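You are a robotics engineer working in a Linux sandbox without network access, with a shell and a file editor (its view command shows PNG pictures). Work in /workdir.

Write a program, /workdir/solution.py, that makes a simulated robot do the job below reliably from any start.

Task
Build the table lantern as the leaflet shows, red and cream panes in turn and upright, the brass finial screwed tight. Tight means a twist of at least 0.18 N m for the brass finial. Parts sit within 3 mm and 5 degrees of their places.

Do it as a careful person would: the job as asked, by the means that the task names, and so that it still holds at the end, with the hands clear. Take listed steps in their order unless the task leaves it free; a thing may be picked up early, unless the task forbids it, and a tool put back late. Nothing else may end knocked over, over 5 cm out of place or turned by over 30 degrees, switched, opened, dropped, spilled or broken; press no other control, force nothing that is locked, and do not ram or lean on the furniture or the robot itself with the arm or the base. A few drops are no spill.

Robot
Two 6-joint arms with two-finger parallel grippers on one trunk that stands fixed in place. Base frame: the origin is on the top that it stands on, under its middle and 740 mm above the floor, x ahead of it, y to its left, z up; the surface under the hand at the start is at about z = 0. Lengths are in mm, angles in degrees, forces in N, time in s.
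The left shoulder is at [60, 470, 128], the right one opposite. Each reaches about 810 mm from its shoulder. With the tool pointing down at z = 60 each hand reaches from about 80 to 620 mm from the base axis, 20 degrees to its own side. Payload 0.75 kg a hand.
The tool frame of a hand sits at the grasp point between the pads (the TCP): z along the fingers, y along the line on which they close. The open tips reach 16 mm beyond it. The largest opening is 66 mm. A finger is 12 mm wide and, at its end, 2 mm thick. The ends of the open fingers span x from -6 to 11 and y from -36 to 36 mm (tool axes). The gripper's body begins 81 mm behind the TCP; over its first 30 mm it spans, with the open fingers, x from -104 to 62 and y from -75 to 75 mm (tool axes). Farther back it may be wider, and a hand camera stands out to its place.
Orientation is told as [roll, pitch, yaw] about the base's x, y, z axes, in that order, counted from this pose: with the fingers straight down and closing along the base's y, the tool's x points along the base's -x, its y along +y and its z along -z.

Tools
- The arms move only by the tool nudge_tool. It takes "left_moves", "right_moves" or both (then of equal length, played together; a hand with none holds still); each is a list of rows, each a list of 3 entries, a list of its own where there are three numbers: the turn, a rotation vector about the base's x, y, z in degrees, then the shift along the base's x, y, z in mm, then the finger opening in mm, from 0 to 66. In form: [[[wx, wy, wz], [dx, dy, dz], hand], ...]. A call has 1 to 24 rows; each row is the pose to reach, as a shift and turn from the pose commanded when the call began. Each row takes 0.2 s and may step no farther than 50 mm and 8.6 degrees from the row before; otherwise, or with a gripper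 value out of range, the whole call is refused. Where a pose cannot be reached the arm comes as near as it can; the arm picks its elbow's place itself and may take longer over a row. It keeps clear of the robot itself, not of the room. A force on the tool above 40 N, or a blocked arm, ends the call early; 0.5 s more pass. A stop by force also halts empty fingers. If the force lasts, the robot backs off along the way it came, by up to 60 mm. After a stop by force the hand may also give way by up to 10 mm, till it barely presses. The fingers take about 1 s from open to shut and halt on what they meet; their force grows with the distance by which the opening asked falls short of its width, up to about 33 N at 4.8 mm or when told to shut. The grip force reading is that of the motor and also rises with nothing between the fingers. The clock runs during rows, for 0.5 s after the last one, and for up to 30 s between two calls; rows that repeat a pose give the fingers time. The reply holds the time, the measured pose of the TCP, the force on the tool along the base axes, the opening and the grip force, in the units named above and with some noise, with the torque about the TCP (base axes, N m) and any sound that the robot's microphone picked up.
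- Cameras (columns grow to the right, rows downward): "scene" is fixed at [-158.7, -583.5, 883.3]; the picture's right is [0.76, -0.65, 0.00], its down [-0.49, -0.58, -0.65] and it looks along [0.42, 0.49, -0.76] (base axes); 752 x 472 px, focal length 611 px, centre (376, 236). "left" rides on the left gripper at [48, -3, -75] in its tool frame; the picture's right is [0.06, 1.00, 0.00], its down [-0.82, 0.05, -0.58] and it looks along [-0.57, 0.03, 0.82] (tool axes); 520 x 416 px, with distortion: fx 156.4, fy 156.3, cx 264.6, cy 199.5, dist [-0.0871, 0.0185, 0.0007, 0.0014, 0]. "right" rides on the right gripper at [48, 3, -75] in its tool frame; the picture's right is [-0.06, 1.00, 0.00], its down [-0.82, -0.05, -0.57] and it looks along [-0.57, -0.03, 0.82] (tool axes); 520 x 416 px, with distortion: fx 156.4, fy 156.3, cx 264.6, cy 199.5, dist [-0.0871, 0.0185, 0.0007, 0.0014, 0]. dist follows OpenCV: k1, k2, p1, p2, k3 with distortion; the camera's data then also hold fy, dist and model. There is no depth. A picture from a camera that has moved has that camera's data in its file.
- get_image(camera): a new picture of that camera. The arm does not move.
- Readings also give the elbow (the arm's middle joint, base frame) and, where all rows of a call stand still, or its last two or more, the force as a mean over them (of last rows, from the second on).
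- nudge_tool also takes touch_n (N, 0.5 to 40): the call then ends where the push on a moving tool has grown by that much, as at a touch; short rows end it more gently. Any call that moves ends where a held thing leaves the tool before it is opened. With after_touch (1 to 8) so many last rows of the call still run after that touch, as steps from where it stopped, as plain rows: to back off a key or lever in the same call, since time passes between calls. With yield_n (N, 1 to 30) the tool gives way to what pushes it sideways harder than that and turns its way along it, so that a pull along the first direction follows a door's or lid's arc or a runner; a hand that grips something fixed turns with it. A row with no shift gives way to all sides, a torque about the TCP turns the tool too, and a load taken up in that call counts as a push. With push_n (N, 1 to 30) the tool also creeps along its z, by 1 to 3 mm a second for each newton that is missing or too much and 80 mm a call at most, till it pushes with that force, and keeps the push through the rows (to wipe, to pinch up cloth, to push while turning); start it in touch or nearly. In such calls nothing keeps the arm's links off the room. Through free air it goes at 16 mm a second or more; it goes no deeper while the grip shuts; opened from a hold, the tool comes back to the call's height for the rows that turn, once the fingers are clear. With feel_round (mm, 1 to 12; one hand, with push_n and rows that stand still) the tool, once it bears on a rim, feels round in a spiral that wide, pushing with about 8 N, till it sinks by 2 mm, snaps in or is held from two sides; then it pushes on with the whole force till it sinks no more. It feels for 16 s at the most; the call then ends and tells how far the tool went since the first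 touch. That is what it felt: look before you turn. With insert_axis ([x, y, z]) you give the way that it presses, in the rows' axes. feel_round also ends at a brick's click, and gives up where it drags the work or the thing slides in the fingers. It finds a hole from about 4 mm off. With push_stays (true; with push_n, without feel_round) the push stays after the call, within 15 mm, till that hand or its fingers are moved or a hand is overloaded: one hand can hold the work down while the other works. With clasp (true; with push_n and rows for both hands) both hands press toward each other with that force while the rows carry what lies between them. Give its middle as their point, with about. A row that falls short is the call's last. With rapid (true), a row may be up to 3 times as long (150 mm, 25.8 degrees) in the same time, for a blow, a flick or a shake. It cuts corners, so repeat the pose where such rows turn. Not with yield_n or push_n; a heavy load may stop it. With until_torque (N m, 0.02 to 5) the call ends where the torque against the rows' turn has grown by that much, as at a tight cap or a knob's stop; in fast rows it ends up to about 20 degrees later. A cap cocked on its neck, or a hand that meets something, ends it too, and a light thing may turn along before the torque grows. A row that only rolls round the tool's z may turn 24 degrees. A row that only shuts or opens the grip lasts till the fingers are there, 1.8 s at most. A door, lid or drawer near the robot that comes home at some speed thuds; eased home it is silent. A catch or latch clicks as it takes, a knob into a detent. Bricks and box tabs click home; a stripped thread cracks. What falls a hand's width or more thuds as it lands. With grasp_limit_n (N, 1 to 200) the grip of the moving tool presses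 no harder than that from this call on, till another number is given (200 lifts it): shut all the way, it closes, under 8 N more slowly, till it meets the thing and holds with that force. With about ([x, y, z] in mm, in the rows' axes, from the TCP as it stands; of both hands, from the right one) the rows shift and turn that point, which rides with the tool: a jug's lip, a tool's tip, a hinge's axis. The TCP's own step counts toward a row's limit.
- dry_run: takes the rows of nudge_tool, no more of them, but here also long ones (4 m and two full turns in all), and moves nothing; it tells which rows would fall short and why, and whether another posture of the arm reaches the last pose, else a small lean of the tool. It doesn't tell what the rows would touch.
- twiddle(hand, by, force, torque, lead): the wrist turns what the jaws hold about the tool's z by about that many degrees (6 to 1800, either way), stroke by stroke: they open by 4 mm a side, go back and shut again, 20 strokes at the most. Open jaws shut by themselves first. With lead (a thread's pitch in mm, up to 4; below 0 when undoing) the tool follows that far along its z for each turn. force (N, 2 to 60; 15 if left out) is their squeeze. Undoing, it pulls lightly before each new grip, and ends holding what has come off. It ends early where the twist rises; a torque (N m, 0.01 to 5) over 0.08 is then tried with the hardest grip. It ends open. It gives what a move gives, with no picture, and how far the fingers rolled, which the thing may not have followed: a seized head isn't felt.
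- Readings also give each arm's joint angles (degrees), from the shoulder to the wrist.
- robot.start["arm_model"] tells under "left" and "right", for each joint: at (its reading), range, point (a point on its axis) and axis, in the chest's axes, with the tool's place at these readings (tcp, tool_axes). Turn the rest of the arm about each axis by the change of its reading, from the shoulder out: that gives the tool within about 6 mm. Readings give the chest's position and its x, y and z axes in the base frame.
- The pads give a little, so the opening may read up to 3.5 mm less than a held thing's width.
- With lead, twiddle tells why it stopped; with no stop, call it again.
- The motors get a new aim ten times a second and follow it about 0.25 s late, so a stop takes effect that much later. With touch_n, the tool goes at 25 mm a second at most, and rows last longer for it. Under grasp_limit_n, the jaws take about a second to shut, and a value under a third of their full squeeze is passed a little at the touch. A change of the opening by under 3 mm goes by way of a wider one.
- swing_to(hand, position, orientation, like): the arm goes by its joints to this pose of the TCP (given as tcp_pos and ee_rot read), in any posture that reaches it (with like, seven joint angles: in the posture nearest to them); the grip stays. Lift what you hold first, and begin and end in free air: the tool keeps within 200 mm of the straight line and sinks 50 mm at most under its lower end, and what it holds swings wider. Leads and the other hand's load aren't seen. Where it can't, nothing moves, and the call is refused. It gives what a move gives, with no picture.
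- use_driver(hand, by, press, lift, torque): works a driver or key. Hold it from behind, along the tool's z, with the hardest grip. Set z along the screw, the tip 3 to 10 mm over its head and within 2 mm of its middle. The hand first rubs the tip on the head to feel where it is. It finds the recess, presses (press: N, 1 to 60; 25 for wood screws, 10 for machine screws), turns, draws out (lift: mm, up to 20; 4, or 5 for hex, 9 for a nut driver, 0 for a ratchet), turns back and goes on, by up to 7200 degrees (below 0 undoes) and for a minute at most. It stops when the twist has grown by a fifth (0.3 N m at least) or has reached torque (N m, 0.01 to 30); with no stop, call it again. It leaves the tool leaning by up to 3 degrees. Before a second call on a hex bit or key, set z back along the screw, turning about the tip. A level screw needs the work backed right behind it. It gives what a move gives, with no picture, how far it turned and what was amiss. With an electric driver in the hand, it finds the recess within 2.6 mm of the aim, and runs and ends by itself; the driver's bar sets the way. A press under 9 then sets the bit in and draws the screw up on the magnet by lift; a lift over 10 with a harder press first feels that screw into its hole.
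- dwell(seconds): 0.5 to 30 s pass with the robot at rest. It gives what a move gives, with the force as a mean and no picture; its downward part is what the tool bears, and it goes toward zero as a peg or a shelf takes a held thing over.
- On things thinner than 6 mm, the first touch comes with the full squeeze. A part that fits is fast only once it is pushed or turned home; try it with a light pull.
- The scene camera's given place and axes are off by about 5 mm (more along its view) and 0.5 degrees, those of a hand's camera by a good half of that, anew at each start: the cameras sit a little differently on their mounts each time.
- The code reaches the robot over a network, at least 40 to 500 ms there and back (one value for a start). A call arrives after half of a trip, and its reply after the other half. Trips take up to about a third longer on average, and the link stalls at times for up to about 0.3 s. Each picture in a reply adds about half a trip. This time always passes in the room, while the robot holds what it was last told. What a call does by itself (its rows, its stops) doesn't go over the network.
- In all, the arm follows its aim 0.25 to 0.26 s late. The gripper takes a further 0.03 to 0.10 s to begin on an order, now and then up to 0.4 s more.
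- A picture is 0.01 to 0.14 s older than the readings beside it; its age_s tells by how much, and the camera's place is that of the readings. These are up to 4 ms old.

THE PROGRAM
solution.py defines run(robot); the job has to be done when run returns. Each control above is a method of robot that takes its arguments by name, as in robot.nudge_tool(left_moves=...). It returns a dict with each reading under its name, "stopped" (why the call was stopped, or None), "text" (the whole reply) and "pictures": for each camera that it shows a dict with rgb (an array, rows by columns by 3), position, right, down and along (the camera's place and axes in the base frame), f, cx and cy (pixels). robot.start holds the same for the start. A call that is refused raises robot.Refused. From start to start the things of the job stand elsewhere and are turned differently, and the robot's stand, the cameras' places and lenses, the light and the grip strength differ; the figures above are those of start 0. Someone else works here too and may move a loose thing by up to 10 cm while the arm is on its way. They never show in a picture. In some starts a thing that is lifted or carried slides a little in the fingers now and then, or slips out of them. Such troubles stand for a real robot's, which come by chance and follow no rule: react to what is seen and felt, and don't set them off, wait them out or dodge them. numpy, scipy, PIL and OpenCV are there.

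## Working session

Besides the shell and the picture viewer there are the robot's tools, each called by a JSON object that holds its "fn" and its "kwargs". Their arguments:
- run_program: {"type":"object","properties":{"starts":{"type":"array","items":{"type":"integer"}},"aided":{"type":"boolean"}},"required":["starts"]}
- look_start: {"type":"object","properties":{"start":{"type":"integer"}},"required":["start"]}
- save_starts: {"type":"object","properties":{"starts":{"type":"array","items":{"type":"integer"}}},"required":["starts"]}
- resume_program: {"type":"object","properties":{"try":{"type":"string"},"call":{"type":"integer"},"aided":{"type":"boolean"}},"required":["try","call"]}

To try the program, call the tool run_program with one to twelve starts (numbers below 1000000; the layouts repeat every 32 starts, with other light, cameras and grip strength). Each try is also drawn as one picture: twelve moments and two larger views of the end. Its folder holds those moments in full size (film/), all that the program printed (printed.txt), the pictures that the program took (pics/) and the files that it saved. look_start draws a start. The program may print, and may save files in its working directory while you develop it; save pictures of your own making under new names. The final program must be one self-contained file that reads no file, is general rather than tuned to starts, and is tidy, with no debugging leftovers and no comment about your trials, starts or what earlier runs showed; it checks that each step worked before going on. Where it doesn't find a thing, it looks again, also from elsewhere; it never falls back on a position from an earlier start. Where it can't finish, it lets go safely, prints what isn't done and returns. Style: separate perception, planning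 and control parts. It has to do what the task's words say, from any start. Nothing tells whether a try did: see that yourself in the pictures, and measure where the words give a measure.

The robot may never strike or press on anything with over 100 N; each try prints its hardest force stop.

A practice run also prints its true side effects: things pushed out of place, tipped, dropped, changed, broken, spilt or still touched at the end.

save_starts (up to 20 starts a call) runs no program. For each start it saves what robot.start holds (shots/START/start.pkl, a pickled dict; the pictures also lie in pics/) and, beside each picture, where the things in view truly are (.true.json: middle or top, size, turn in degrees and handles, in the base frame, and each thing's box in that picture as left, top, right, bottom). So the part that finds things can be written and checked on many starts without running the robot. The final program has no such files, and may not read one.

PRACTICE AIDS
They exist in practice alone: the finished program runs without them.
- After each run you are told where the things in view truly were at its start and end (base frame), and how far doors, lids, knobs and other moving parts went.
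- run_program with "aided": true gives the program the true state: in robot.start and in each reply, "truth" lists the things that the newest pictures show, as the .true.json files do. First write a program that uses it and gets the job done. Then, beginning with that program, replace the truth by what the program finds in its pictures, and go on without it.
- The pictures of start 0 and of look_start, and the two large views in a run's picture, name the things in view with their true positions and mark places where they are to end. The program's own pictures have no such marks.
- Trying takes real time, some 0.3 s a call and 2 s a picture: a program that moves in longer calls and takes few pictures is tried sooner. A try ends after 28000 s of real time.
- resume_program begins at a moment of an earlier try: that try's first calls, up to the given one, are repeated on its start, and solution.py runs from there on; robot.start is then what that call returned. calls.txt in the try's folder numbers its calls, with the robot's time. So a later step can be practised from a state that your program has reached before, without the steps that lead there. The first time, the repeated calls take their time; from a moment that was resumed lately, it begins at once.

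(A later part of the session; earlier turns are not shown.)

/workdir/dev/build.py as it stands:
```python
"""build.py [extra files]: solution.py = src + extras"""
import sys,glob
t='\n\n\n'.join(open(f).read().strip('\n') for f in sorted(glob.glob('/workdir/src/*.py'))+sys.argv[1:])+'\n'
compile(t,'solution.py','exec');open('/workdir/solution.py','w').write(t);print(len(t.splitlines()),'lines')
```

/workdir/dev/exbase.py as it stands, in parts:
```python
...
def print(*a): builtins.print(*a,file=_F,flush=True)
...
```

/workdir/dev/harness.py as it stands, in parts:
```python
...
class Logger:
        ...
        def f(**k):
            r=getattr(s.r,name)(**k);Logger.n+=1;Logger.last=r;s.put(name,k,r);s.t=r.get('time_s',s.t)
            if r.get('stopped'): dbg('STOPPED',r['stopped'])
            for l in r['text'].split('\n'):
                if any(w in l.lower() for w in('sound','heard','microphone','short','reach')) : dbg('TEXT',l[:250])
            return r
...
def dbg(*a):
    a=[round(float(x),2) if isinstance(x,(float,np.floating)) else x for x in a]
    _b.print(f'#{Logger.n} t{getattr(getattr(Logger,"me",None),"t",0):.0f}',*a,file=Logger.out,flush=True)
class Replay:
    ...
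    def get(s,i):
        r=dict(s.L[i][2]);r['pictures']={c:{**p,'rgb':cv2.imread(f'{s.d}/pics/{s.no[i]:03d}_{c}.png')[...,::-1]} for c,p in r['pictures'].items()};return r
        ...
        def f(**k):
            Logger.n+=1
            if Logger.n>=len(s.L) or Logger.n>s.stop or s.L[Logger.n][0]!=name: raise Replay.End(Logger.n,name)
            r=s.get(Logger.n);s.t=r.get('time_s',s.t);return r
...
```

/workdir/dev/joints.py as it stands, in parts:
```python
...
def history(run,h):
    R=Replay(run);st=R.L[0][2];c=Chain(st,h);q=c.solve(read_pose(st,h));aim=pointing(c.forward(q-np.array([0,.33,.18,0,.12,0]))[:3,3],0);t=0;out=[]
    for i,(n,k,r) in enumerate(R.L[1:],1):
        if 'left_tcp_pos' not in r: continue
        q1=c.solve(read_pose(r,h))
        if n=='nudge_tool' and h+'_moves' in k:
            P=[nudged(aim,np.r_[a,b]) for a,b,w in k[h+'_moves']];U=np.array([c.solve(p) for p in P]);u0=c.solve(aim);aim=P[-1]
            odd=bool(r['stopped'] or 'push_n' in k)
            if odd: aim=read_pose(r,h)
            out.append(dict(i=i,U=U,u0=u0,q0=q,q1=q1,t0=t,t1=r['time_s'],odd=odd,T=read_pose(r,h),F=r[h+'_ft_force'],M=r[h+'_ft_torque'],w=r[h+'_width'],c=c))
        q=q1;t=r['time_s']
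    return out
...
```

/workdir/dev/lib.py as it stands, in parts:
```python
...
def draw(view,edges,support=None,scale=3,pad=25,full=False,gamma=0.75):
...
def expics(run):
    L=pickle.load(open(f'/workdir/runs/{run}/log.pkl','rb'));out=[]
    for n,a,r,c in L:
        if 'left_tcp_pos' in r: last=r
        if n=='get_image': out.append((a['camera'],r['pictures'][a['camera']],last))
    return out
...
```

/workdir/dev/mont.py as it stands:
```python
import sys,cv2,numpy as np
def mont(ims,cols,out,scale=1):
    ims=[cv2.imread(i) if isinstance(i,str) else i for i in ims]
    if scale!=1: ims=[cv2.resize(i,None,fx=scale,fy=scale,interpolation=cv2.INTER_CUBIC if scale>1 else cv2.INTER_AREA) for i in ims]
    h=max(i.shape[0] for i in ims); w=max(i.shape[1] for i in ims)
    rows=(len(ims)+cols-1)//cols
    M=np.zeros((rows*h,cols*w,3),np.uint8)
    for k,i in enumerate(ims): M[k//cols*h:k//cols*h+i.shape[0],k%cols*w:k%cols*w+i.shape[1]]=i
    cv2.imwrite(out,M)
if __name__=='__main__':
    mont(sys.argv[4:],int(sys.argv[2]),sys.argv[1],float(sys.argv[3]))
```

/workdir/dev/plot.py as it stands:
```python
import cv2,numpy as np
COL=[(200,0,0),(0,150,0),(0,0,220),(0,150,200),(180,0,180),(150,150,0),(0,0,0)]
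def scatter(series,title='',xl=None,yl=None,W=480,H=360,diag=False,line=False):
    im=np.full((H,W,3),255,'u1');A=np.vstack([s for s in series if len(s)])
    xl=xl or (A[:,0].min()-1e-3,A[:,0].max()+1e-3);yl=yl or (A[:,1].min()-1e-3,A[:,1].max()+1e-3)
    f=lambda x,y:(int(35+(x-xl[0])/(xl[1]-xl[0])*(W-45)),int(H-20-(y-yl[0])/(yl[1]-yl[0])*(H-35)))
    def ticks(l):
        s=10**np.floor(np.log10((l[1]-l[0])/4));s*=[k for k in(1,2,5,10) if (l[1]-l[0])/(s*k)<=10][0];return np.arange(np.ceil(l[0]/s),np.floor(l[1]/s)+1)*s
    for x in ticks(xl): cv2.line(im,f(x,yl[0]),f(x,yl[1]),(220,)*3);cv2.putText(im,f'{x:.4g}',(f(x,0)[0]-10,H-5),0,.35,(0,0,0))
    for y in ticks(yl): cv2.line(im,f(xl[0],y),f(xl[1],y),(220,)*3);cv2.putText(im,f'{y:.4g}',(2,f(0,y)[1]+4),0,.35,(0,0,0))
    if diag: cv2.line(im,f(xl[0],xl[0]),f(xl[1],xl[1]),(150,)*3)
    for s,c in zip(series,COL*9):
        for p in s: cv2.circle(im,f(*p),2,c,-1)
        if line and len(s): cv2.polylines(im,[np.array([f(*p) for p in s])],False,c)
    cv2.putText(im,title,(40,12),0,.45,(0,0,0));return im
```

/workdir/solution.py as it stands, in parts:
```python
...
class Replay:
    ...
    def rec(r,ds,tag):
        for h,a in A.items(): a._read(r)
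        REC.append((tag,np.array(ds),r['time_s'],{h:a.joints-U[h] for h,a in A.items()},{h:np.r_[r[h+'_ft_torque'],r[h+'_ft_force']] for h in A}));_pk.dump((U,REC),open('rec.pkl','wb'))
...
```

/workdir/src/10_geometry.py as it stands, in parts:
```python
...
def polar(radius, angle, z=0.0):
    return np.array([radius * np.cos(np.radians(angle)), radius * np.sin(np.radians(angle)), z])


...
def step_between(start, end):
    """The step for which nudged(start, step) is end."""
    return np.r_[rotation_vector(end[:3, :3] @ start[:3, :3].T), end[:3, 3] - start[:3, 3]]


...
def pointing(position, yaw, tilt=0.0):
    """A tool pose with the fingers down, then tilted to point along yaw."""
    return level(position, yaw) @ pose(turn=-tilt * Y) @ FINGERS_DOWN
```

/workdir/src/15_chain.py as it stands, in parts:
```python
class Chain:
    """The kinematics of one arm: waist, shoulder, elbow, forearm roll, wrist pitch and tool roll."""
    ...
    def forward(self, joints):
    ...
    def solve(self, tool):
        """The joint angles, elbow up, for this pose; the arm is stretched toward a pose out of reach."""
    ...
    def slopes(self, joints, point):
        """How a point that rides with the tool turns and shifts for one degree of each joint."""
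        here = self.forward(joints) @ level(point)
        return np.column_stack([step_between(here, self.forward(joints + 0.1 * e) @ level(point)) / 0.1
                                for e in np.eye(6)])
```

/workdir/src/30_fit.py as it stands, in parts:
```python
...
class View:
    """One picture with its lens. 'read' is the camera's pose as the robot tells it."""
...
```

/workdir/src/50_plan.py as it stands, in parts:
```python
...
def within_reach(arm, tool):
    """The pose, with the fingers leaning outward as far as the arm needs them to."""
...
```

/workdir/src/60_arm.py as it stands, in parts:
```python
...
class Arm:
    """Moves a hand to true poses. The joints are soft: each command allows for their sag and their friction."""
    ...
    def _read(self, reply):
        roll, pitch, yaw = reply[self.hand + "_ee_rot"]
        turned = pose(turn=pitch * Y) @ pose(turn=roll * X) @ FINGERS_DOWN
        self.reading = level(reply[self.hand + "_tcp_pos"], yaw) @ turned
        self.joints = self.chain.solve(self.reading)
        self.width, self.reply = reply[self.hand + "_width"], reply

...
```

```bash
cd /workdir && sed -i 's/aim=pointing(c.forward(q-np.array(\[0,.33,.18,0,.12,0\]))\[:3,3\],0)/aim=read_pose(st,h)/' dev/joints.py && cat > dev/j8.py <<'E'
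from joints import *
ims=[]
for h in('left','right'):
    H=history('013_start16',h)[8:]
    for j in range(5): ims.append(scatter([np.array([(e['t1'],e['q1'][j]-e['U'][-1][j]) for e in H])],f'{h} {j}',W=380,H=280,line=True))
H=history('012_start16','left')
for j in range(5):
    S=[[],[]]
    for e in H:
        if e['odd']: break
        U=e['U'][:,j]
        if len(U)>5 and abs(U[-1]-U[-2])>.9*Arm.FRICTION[j] and abs(e['q1'][j]-e['q0'][j])>(1.0 if j!=3 else .3) and abs(e['w']-43.3)>1: S[int(U[-2]>U[-1])].append((e['q1'][1],e['q1'][j]-U[-2]))
    ims.append(scatter([np.array(s) for s in S],f'j{j}',W=380,H=280))
mont(ims,5,'v/a.png')
E
python dev/j8.py
```

```text
(no output)
```

View /workdir/v/a.png

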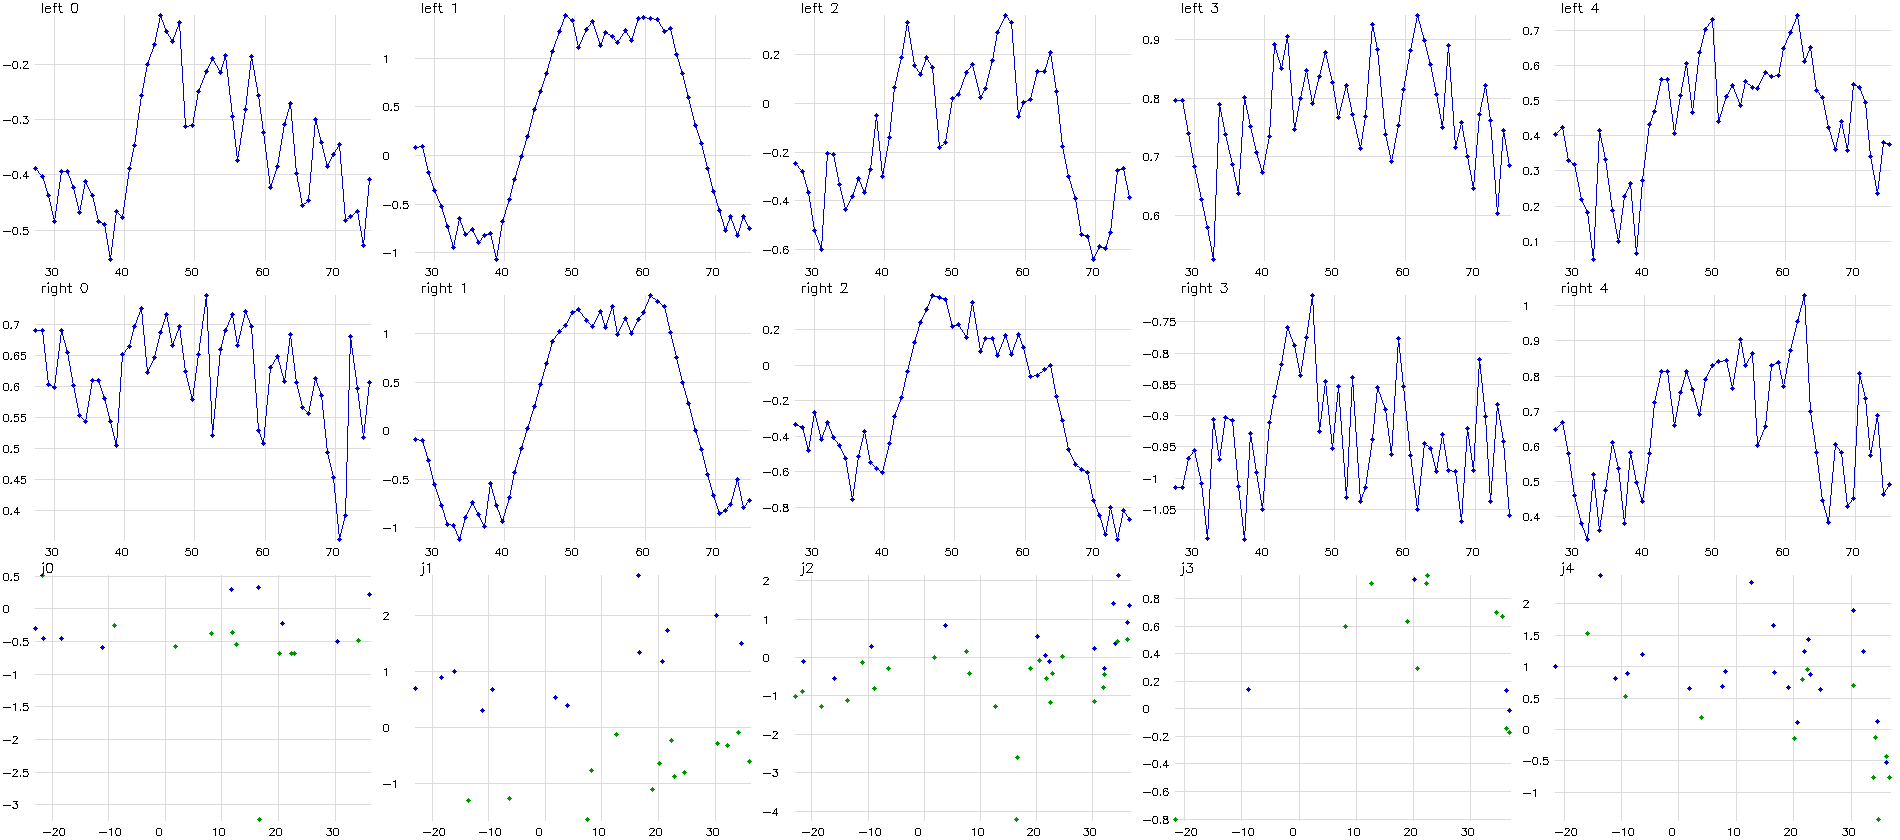

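```bash
cd /workdir && sed -i 's/aim=read_pose(st,h);t=0/aim=pointing(c.forward(q-np.array([0,.33,.18,0,.12,0]))[:3,3],0);t=0/' dev/joints.py && cat > dev/j8.py <<'E'
from joints import *
ims=[]
RR=['009_start0','009_start30','011_start5','012_start0','012_start11','012_start16']
for h in('left','right'):
  HH=[]
  for r in RR:
    H=history(r,h);k=next((i for i,e in enumerate(H) if e['odd']),len(H));HH.append([e for e in H[:k] if abs(e['w']-43.3)>1 and len(e['U'])>2 and np.abs(e['U'][-2]-e['U'][-3]).max()<.01])
  for j,x in ((3,5),(0,5),(4,5),(2,5)):
    ims.append(scatter([np.array([(e['q1'][x],e['q1'][j]-e['U'][-1][j]) for e in H]).reshape(-1,2) for H in HH],f'{h} j{j} vs {x}',W=470,H=380,yl=(-1.5,1.5)))
mont(ims,4,'v/a.png')
E
python dev/j8.py
```

```text
(no output)
```

View /workdir/v/a.png

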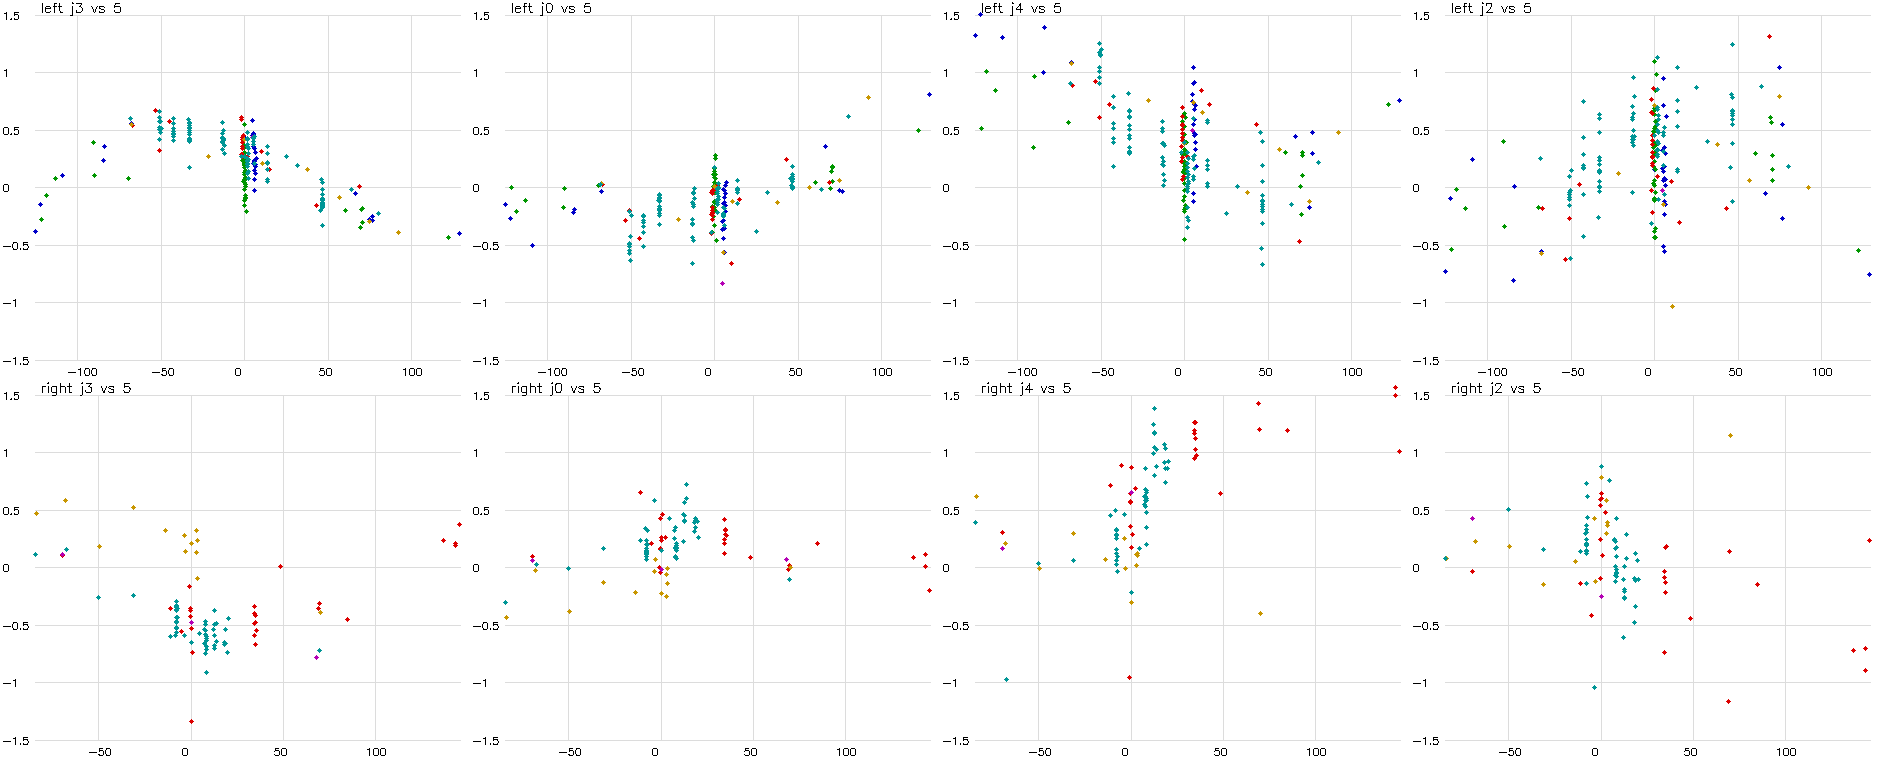

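```bash
cd /workdir && cat > dev/ex12.py <<'E'
def main(robot):
    A={h:Arm(robot,h) for h in('left','right')};REC=[];rng=np.random.default_rng(int(robot.start['left_tcp_pos'][0]*10))
    for h,a in A.items():
        p=[330,a.chain.shoulder[1]*.6,250];r=robot.swing_to(hand=h,position=p,orientation=[0,0,0]);dbg(r['text'][:200]);a.aim=pointing(p,0);a._read(r)
    def send(Q,tag):
        k={};q0={h:a.joints for h,a in A.items()};u0={h:a.chain.solve(a.aim) for h,a in A.items()};t0=robot.t
        for h,a in A.items():
            P=[a.chain.forward(u) for u in Q[h]];k[h+'_moves']=[[s[:3].tolist(),s[3:].tolist(),66] for s in(step_between(a.aim,p) for p in P)];a.aim=P[-1]
        r=robot.nudge_tool(**k)
        for h,a in A.items():
            a._read(r);REC.append(dict(tag=tag,h=h,U=np.array(Q[h]),u0=u0[h],q0=q0[h],q1=a.joints,t0=t0,t1=r['time_s'],F=r[h+'_ft_force'],M=r[h+'_ft_torque']))
        _pk.dump(REC,open('rec.pkl','wb'))
    F=Arm.FRICTION
    for i in range(12):
        U={}
        for h,a in A.items():
            s=np.sign(a.chain.shoulder[1]);hd=-s*rng.uniform(0,30);r=rng.uniform(230,470) if hd*s>-20 else rng.uniform(400,540)
            U[h]=a.chain.solve(within_reach(a,pointing(a.chain.shoulder*(1,1,0)+polar(r,hd,rng.uniform(170,210)),hd+rng.uniform(-80,80))))
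        send({h:[a.chain.solve(a.aim)+s*(U[h]-a.chain.solve(a.aim)) for s in np.r_[np.linspace(0,1,22)[1:],1,1]] for h,a in A.items()},'go')
        E={h:[] for h in A};sg=rng.choice([-1,1],6)*1.;sg[2]=-sg[1]
        for s in(1,-1):
            send({h:[a.chain.solve(a.aim)+s*sg*(2*F+.8)*k for k in(.4,.7,.85,1,1,1)] for h,a in A.items()},'edge')
            for h,a in A.items(): E[h].append(a.joints-a.chain.solve(a.aim))
        C={h:np.mean(E[h],0) for h in A}
        for d in(0,.5,-.5): send({h:[a.joints-C[h]+d*sg*F]*8 for h,a in A.items()},'creep')
def run(robot):
    robot=Logger(robot)
    try: main(robot)
    except Exception: dbg(_tb.format_exc());print('experiment ended early')
E
python dev/build.py dev/harness.py dev/ex12.py; python - <<'E'
import pickle
L=pickle.load(open('/workdir/dev/lay.pkl','rb'));print({s:int(l['base'][0]) for s,l in L.items()})
E
```

```text
1399 lines
{0: 267, 1: 303, 2: 318, 3: 312, 4: 305, 5: 287, 6: 323, 7: 263, 8: 255, 9: 262, 10: 261, 11: 271, 12: 306, 13: 260, 14: 290, 15: 208, 16: 234, 17: 220, 18: 271, 19: 250, 20: 320, 21: 283, 22: 248, 23: 325, 24: 259, 25: 212, 26: 310, 27: 305, 28: 293, 29: 193, 30: 310, 31: 244}
```

{"fn": "run_program", "kwargs": {"starts": [2,6,23], "aided": true}}

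```text
start 2: the program ran to its end; ended at 210 s after 74 calls; force stops 0; side effects: none; picture: runs/014_start2/film.png
truly, at the start (base frame, mm): battery candle middle [224.0, 326.0, 28.0], turned -5.0 degrees; amber shade middle [134.0, 97.0, 33.0], turned -86.0 degrees; lantern post middle [307.0, 452.0, 63.0], turned 89.0 degrees; red pane middle [211.0, -159.0, 58.0], turned -60.0 degrees; lantern post middle [306.0, 407.0, 63.0], turned 89.0 degrees; cream pane middle [245.0, -220.0, 58.0], turned -60.0 degrees; lantern post middle [306.0, 362.0, 63.0], turned 89.0 degrees; red pane middle [256.0, -133.0, 58.0], turned -60.0 degrees; lantern post middle [357.0, 452.0, 63.0], turned 89.0 degrees; cream pane middle [290.0, -194.0, 58.0], turned -60.0 degrees; lantern post middle [356.0, 407.0, 63.0], turned 89.0 degrees; red pane middle [301.0, -107.0, 58.0], turned -60.0 degrees; lantern post middle [356.0, 362.0, 63.0], turned 89.0 degrees; cream pane middle [336.0, -168.0, 58.0], turned -60.0 degrees; crown frame middle [513.0, 451.0, 29.0], turned 5.0 degrees; green roof middle [475.0, -40.0, 21.0], turned -90.0 degrees
truly, at the end (base frame, mm): battery candle middle [224.0, 326.0, 28.0], turned -5.0 degrees; amber shade middle [134.0, 97.0, 33.0], turned -86.0 degrees; lantern post middle [307.0, 452.0, 63.0], turned 89.0 degrees; red pane middle [211.0, -159.0, 58.0], turned -60.0 degrees; lantern post middle [306.0, 407.0, 63.0], turned 89.0 degrees; cream pane middle [245.0, -220.0, 58.0], turned -60.0 degrees; lantern post middle [306.0, 362.0, 63.0], turned 89.0 degrees; red pane middle [256.0, -133.0, 58.0], turned -60.0 degrees; lantern post middle [357.0, 452.0, 63.0], turned 89.0 degrees; cream pane middle [290.0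, -194.0, 58.0], turned -60.0 degrees; lantern post middle [356.0, 407.0, 63.0], turned 89.0 degrees; red pane middle [301.0, -107.0, 58.0], turned -60.0 degrees; lantern post middle [356.0, 362.0, 63.0], turned 89.0 degrees; cream pane middle [336.0, -168.0, 58.0], turned -60.0 degrees; crown frame middle [513.0, 451.0, 29.0], turned 5.0 degrees; green roof middle [475.0, -40.0, 21.0], turned -90.0 degrees

start 6: the program ran to its end; ended at 193 s after 74 calls; force stops 0; side effects: none; picture: runs/014_start6/film.png
truly, at the start (base frame, mm): battery candle middle [319.0, -154.0, 28.0], turned 154.0 degrees; amber shade middle [41.0, -245.0, 33.0], turned 98.0 degrees; lantern post middle [129.0, 331.0, 63.0], turned 69.0 degrees; red pane middle [144.0, -147.0, 58.0], turned -95.0 degrees; lantern post middle [113.0, 289.0, 63.0], turned 69.0 degrees; cream pane middle [138.0, -217.0, 58.0], turned -95.0 degrees; lantern post middle [97.0, 247.0, 63.0], turned 69.0 degrees; red pane middle [196.0, -152.0, 58.0], turned -95.0 degrees; lantern post middle [176.0, 314.0, 63.0], turned 69.0 degrees; cream pane middle [190.0, -222.0, 58.0], turned -95.0 degrees; lantern post middle [160.0, 271.0, 63.0], turned 69.0 degrees; red pane middle [247.0, -156.0, 58.0], turned -95.0 degrees; lantern post middle [144.0, 229.0, 63.0], turned 69.0 degrees; cream pane middle [241.0, -226.0, 58.0], turned -95.0 degrees; crown frame middle [442.0, 288.0, 29.0], turned -15.0 degrees; green roof middle [475.0, -190.0, 21.0], turned -90.0 degrees
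truly, at the end (base frame, mm): battery candle middle [319.0, -154.0, 28.0], turned 154.0 degrees; amber shade middle [41.0, -245.0, 33.0], turned 98.0 degrees; lantern post middle [129.0, 331.0, 63.0], turned 69.0 degrees; red pane middle [144.0, -147.0, 58.0], turned -95.0 degrees; lantern post middle [113.0, 289.0, 63.0], turned 69.0 degrees; cream pane middle [138.0, -217.0, 58.0], turned -95.0 degrees; lantern post middle [97.0, 247.0, 63.0], turned 69.0 degrees; red pane middle [196.0, -152.0, 58.0], turned -95.0 degrees; lantern post middle [176.0, 314.0, 63.0], turned 69.0 degrees; cream pane middle [190.0, -222.0, 58.0], turned -95.0 degrees; lantern post middle [160.0, 271.0, 63.0], turned 69.0 degrees; red pane middle [247.0, -156.0, 58.0], turned -95.0 degrees; lantern post middle [144.0, 229.0, 63.0], turned 69.0 degrees; cream pane middle [241.0, -226.0, 58.0], turned -95.0 degrees; crown frame middle [442.0, 288.0, 29.0], turned -15.0 degrees; green roof middle [475.0, -190.0, 21.0], turned -90.0 degrees

start 23: the program ran to its end; ended at 194 s after 74 calls; force stops 0; side effects: none; picture: runs/014_start23/film.png
truly, at the start (base frame, mm): battery candle middle [169.0, 263.0, 28.0], turned 85.0 degrees; amber shade middle [303.0, -26.0, 33.0], turned 149.0 degrees; lantern post middle [185.0, 429.0, 63.0], turned 121.0 degrees; red pane middle [187.0, -195.0, 58.0], turned -64.0 degrees; lantern post middle [208.0, 390.0, 63.0], turned 121.0 degrees; cream pane middle [218.0, -258.0, 58.0], turned -64.0 degrees; lantern post middle [232.0, 352.0, 63.0], turned 121.0 degrees; red pane middle [234.0, -172.0, 58.0], turned -64.0 degrees; lantern post middle [228.0, 455.0, 63.0], turned 124.0 degrees; cream pane middle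 [265.0, -235.0, 58.0], turned -64.0 degrees; lantern post middle [251.0, 416.0, 63.0], turned 121.0 degrees; red pane middle [281.0, -149.0, 58.0], turned -64.0 degrees; lantern post middle [275.0, 378.0, 63.0], turned 121.0 degrees; cream pane middle [312.0, -212.0, 58.0], turned -64.0 degrees; crown frame middle [445.0, 457.0, 29.0], turned 162.0 degrees; green roof middle [469.0, -101.0, 21.0], turned -85.0 degrees
truly, at the end (base frame, mm): battery candle middle [169.0, 263.0, 28.0], turned 85.0 degrees; amber shade middle [303.0, -26.0, 33.0], turned 149.0 degrees; lantern post middle [185.0, 429.0, 63.0], turned 121.0 degrees; red pane middle [187.0, -195.0, 58.0], turned -64.0 degrees; lantern post middle [208.0, 390.0, 63.0], turned 121.0 degrees; cream pane middle [218.0, -258.0, 58.0], turned -64.0 degrees; lantern post middle [232.0, 352.0, 63.0], turned 121.0 degrees; red pane middle [234.0, -172.0, 58.0], turned -64.0 degrees; lantern post middle [228.0, 455.0, 63.0], turned 124.0 degrees; cream pane middle [265.0, -235.0, 58.0], turned -64.0 degrees; lantern post middle [251.0, 416.0, 63.0], turned 121.0 degrees; red pane middle [281.0, -149.0, 58.0], turned -64.0 degrees; lantern post middle [275.0, 378.0, 63.0], turned 121.0 degrees; cream pane middle [312.0, -212.0, 58.0], turned -64.0 degrees; crown frame middle [445.0, 457.0, 29.0], turned 162.0 degrees; green roof middle [469.0, -101.0, 21.0], turned -85.0 degrees
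```

```bash
cd /workdir; cat > dev/j9.py <<'E'
from lib import *
from plot import *
D=[]
for r in('014_start2','014_start6','014_start23'):
    REC=pickle.load(open(f'runs/{r}/rec.pkl','rb'));st=Replay(r).L[0][2]
    for h in('left','right'):
        c=Chain(st,h);R=[e for e in REC if e['h']==h];S=[]
        for i in range(0,len(R),6):
            g,a,b,*cr=R[i:i+6];ea,eb=a['q1']-a['U'][-1],b['q1']-b['U'][-1];sg=np.sign(a['U'][-1]-a['u0'])
            S.append(dict(q=a['q1'],C=(ea+eb)/2,W=(eb-ea)/2*sg,lev=-c.slopes(a['q1'],(0,0,-100))[5],cr=cr,sg=sg,g=g))
        D.append(S)
if __name__=='__main__':
    ims=[scatter([np.array([(s['q'][5] if j in(0,3,4,5) else s['lev'][j],s['C'][j]) for s in S]) for S in D],f'centre {j}',W=320,H=280) for j in range(6)]
    ims+=[scatter([np.array([(s['q'][5] if j in(0,3,4,5) else s['lev'][j],s['W'][j]) for s in S]) for S in D],f'half {j}',W=320,H=280) for j in range(6)]
    ims+=[scatter([np.array([((e['U'][0]-e['q0'])[j],(e['q1']-e['q0'])[j]) for s in S for e in s['cr']]) for S in D],f'creep {j}',W=320,H=280) for j in range(6)]
    mont(ims,6,'v/a.png')
E
python dev/j9.py
```

```text
(no output)
```

View /workdir/v/a.png

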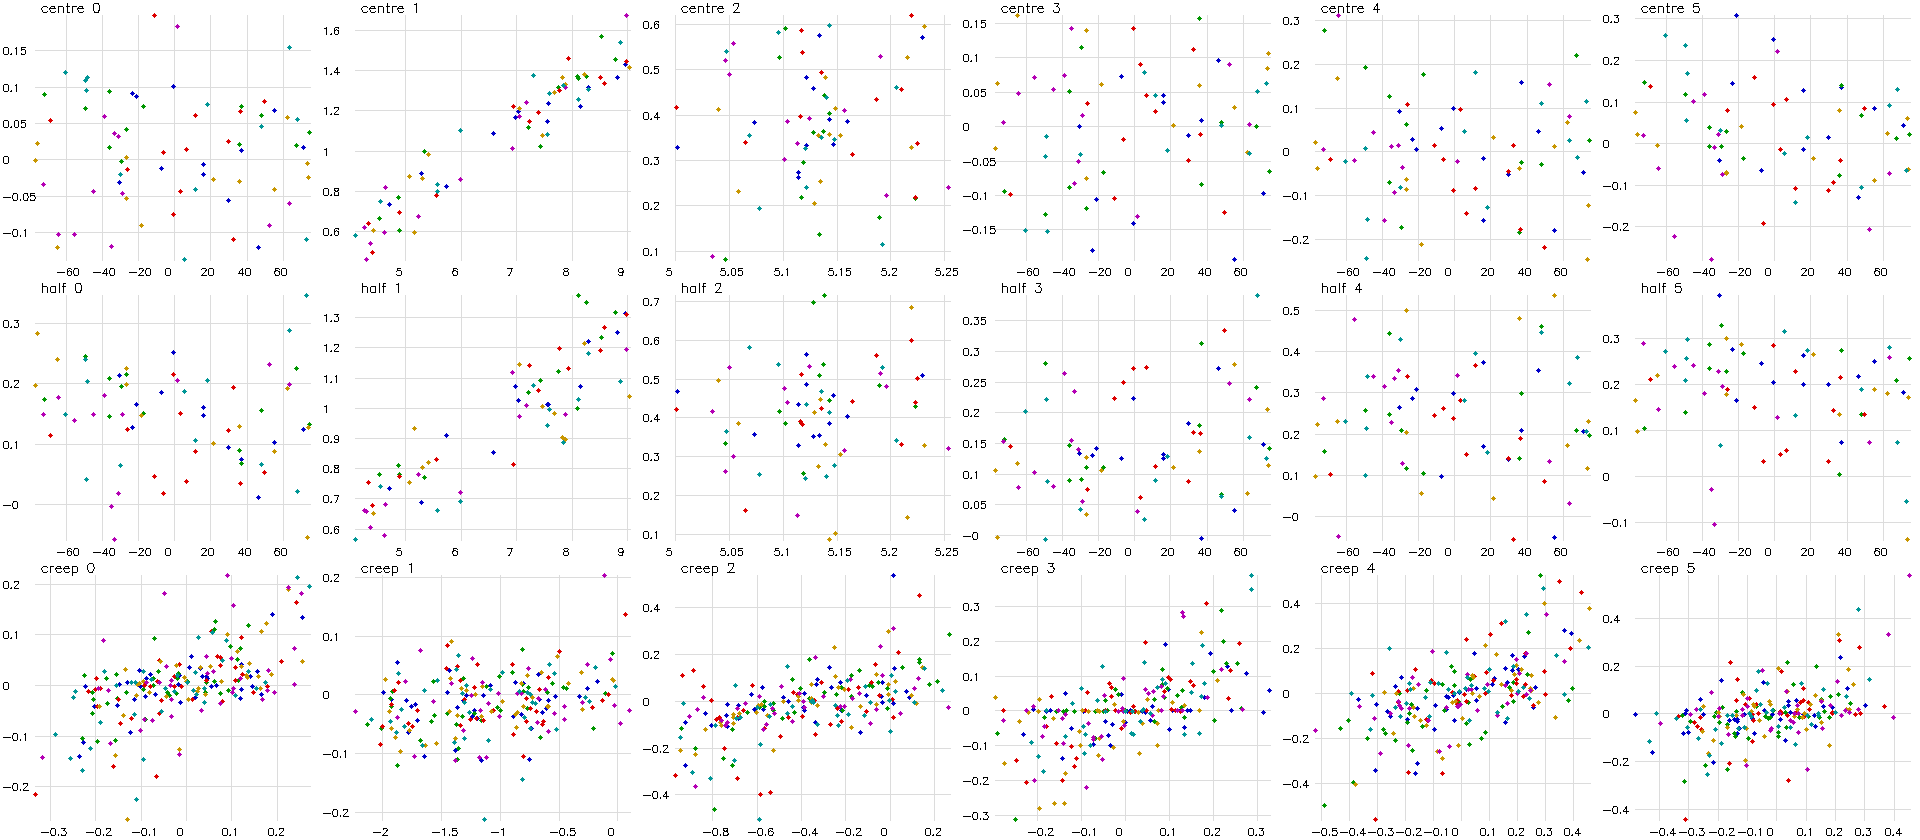

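```bash
cd /workdir && cat > dev/j10.py <<'E'
from j9 import *
A=[s for S in D for s in S]
for j in range(6):
    X=np.array([[1,s['lev'][j]*(j==1)] for s in A]);C=np.array([s['C'][j] for s in A]);W=np.array([s['W'][j] for s in A])
    kc=np.linalg.lstsq(X,C,rcond=None)[0];kw=np.linalg.lstsq(X,W,rcond=None)[0];rc=C-X@kc;rw=W-X@kw
    print(j,kc*100,kw*100,'sd',rc.std().round(3),rw.std().round(3))
    g=np.array([(s['g']['q1']-s['g']['U'][-1])[j] for s in A])-X@kc;d=np.sign([(s['g']['U'][-1]-s['g']['u0'])[j] for s in A]);print('   go half',(-g*d).mean().round(2),(g*d).std().round(2))
    for k in range(3):
        dr=np.array([(s['cr'][k]['U'][0]-s['cr'][k]['q0'])[j] for s in A])+X@kc;dq=np.array([(s['cr'][k]['q1']-s['cr'][k]['q0'])[j] for s in A])
        M=np.c_[dr,rc];b=np.linalg.lstsq(M,dq,rcond=None)[0];r=dq-M@b;print('   creep',k,b,'sd',r.std().round(3),'med',np.median(abs(r)).round(3))
E
python dev/j10.py
```

```text
0 [1.2 0. ] [14.15  0.  ] sd 0.074 0.079
   go half 0.14 0.14
   creep 0 [1.09e+12 1.09e+12] sd 0.052 med 0.025
   creep 1 [0.37 0.19] sd 0.055 med 0.045
   creep 2 [ 0.36 -0.01] sd 0.066 med 0.046
1 [-21.    19.09] [12.92 12.23] sd 0.092 0.1
   go half 0.94 0.27
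   creep 0 [-3.91e+11 -3.91e+11] sd 0.042 med 0.027
   creep 1 [0.04 0.02] sd 0.047 med 0.032
   creep 2 [ 0.03 -0.15] sd 0.049 med 0.029
2 [37.91  0.  ] [40.68  0.  ] sd 0.132 0.128
   go half 0.41 0.24
   creep 0 [-7.2e+11 -7.2e+11] sd 0.095 med 0.047
   creep 1 [0.29 0.04] sd 0.123 med 0.058
   creep 2 [ 0.17 -0.14] sd 0.103 med 0.063
3 [-0.24  0.  ] [14.52  0.  ] sd 0.086 0.083
   go half 0.0 0.1
   creep 0 [ 0.29 -0.29] sd 0.066 med 0.049
   creep 1 [0.35 0.1 ] sd 0.082 med 0.052
   creep 2 [0.52 0.04] sd 0.086 med 0.05
4 [-0.41  0.  ] [23.84  0.  ] sd 0.12 0.131
   go half 0.12 0.2
   creep 0 [-1.3e+12 -1.3e+12] sd 0.11 med 0.053
   creep 1 [0.46 0.18] sd 0.139 med 0.072
   creep 2 [ 0.45 -0.3 ] sd 0.13 med 0.082
5 [2.22 0.  ] [18.15  0.  ] sd 0.115 0.101
   go half 0.2 0.21
   creep 0 [8.74e+11 8.74e+11] sd 0.078 med 0.031
   creep 1 [ 0.23 -0.13] sd 0.107 med 0.053
   creep 2 [0.38 0.11] sd 0.106 med 0.07
```

```bash
cd /workdir && cat > dev/show.py <<'E'
"""show.py run n1 n2 ...: pictures with the fits made on them"""
from lib import *
run=sys.argv[1];R=Replay(run);F=[]
with open(R.d+'/fits.pkl','rb') as f:
    while True:
        try: F.append(pickle.load(f))
        except EOFError: break
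ims=[];ns=[a for a in sys.argv[2:] if a[0]!='-'];size=int(next((a[2:] for a in sys.argv if a[:2]=='-s'),620))
for a in ns:
    n=int(a.rstrip('rf'));p=next(iter(R.get(n)['pictures'].values()));v=View(p);fs=[f for f in F if f[0]==n]
    P=np.vstack([f[1] for f in fs]+[np.zeros((0,2))]);S=np.concatenate([f[2] for f in fs]+[[]])
    if 'r' in a and len(P): P=np.array([P.min(0),P.max(0)]);S=[0,0]
    im=draw(v,P,S,size,full='f' in a).copy();cv2.putText(im,a,(5,18),0,.6,(0,255,255),2);ims.append(im)
mont(ims,min(len(ims),1900//size),'v/a.png')
E
python dev/show.py 012_start16 146 180 182r 186r -s700; cut -c1-150 runs/012_start16/out.txt | grep -E "track base" | awk '{printf "%s:%s ",$1,$5}'
```

```text
#36:0.79 #38:0.79 #54:0.81 #67:0.81 #69:0.83 #76:0.82 #83:0.83 #101:0.74 #103:0.84 #110:0.83 #120:0.85 #137:0.73 #139:0.76 #146:0.72 #155:0.74 #174:0.43 #176:0.46 #180:0.43 #182:0.45 #186:0.41 #201:0.62 #203:0.66 #210:0.66 #215:0.67 #232:0.75 #234:0.81 #237:0.82 #245:0.8 #249:0.81 #269:0.69 #271:0.7 #278:0.71 #288:0.77 #307:0.72 #309:0.71 #316:0.72 #326:0.73 #349:0.41 #351:0.54 #358:0.55 #367:0.56 #384:0.5 #386:0.52 #393:0.48 #401:0.46 #405:0.5 
```

View /workdir/v/a.png

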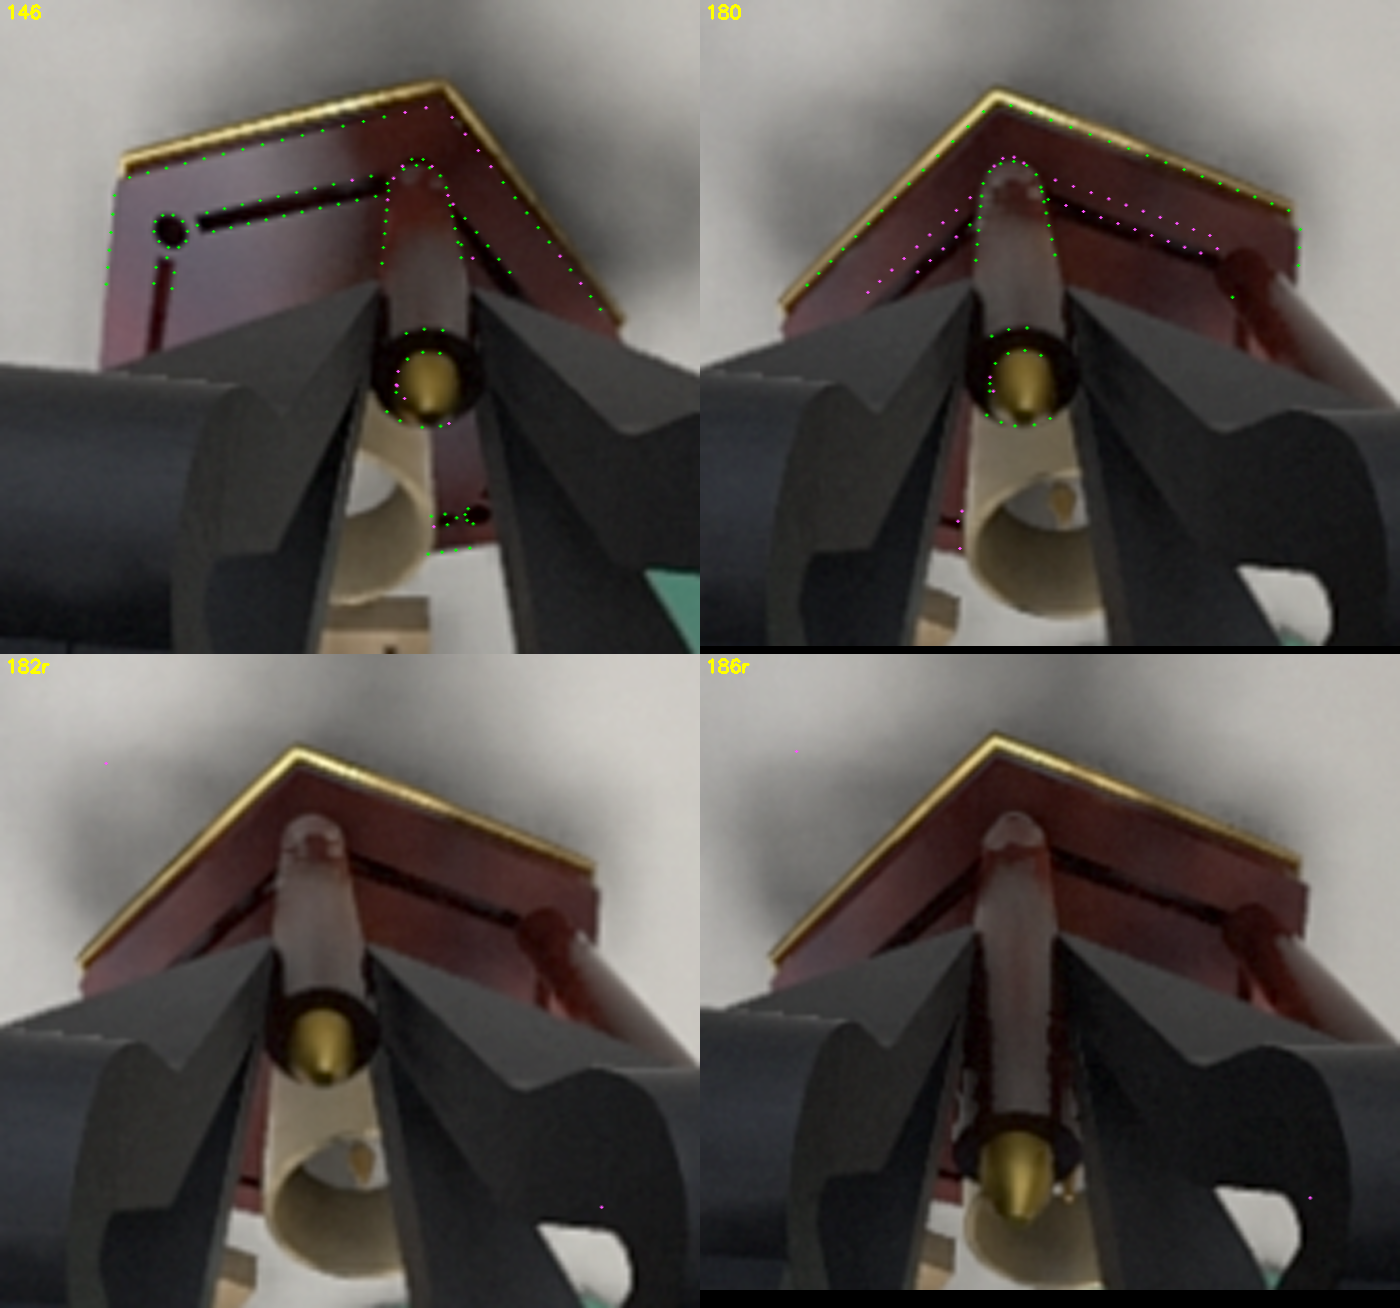

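```bash
cd /workdir && python dev/show.py 012_start16 190f 201r 219f 253f 292f 330f -s620; cut -c1-150 runs/012_start16/out.txt | grep -E "hover|probe|feel|down|SEATED" | sed -n 24,80p | cut -c1-90
```

```text
#212 t448 probe [ 0.25 -0.26  0.07  0.47  0.88  5.73] [-1.0, 2.6, -1.6]
#213 t450 down [-0.33  0.31  0.13 -1.36 -0.82  1.88] [-0.7, 5.4, -0.6]
#215 t452 SEATED post [  0.06  -0.15   0.14   0.8    1.33 -16.29]
#236 t491 hover [ 0.01 -0.14 -0.05  0.19 -0.16 16.2 ]
#243 t505 hover [ 0.4   0.14  0.07 -0.7   1.45 15.74]
#244 t507 probe [ 0.23  0.35 -0.04 -0.79  0.08 13.85] [-0.3, 0.6, -1.2]
#246 t525 feel [ 0.8   0.33 -0.46 -1.24 -0.29  9.75] time_s: 525.0
#247 t527 down [ 0.48  1.08 -0.16 -7.15 -2.42  9.57] [-3.1, 5.2, -1.4]
#249 t529 SEATED post [ 0.15  0.37 -0.28 -7.85 -6.31  9.79]
#277 t590 hover [-0.14 -0.17  0.15  0.05 -1.33 17.96]
#284 t607 hover [ 0.62 -0.1   0.1   0.11  0.06 16.84]
#285 t609 probe [ 0.26  0.23  0.06 -0.73  1.19  4.19] [1.6, -3.7, 0.1]
#286 t611 down [-0.54  0.22 -0.06 -0.79 -1.13  2.74] [-2.1, 10.9, -3.4]
#288 t613 SEATED post [ 0.18 -0.03 -0.25 -0.36  2.2  -4.11]
#315 t669 hover [-0.02  0.1   0.01  0.2  -0.35 19.02]
#322 t687 hover [-0.22  0.02  0.01 -0.32 -1.27 16.39]
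#323 t689 probe [ 0.09  0.    0.06 -0.12  0.41  8.81] [-2.7, 5.7, -3.2]
#324 t691 down [-0.53  0.03 -0.16 -0.1  -0.94  2.08] [-4.0, 9.2, -3.3]
#326 t692 SEATED post [ 0.1   0.01 -0.22  0.15  2.93 -4.16]
#357 t761 hover [ 0.1   0.34 -0.05 -0.54 -0.69 14.12]
#363 t773 hover [ 0.19  0.49 -0.14 -0.09 -0.01 15.68]
#364 t775 probe [-0.09  0.21 -0.06 -0.17  0.09 11.51] [0.4, -0.9, -1.1]
#365 t777 down [ 0.01  0.2  -0.24 -0.53 -0.15 -0.31] [-1.1, -7.1, -3.1]
#367 t779 SEATED pane [ 0.24 -0.05  0.41  1.24 -0.22 -0.25]
#392 t832 hover [ 0.2  -0.45 -0.17  0.67 -0.46 15.34]
#399 t844 hover [-0.07  0.07 -0.24 -0.28 -0.01 15.97]
#400 t846 probe [ 0.12  0.89  0.21 -2.63  0.41 15.34] [-0.3, -0.8, 2.0]
#402 t854 feel [ 0.3   0.63 -0.27 -2.07 -2.69  0.34] time_s: 853.5
#403 t855 down [ 0.42  0.65  0.04 -2.18 -1.3   0.53] [0.0, 2.0, 1.1]
#405 t857 SEATED pane [ 0.79  0.76 -0.48 -2.63 -1.2   0.32]
```

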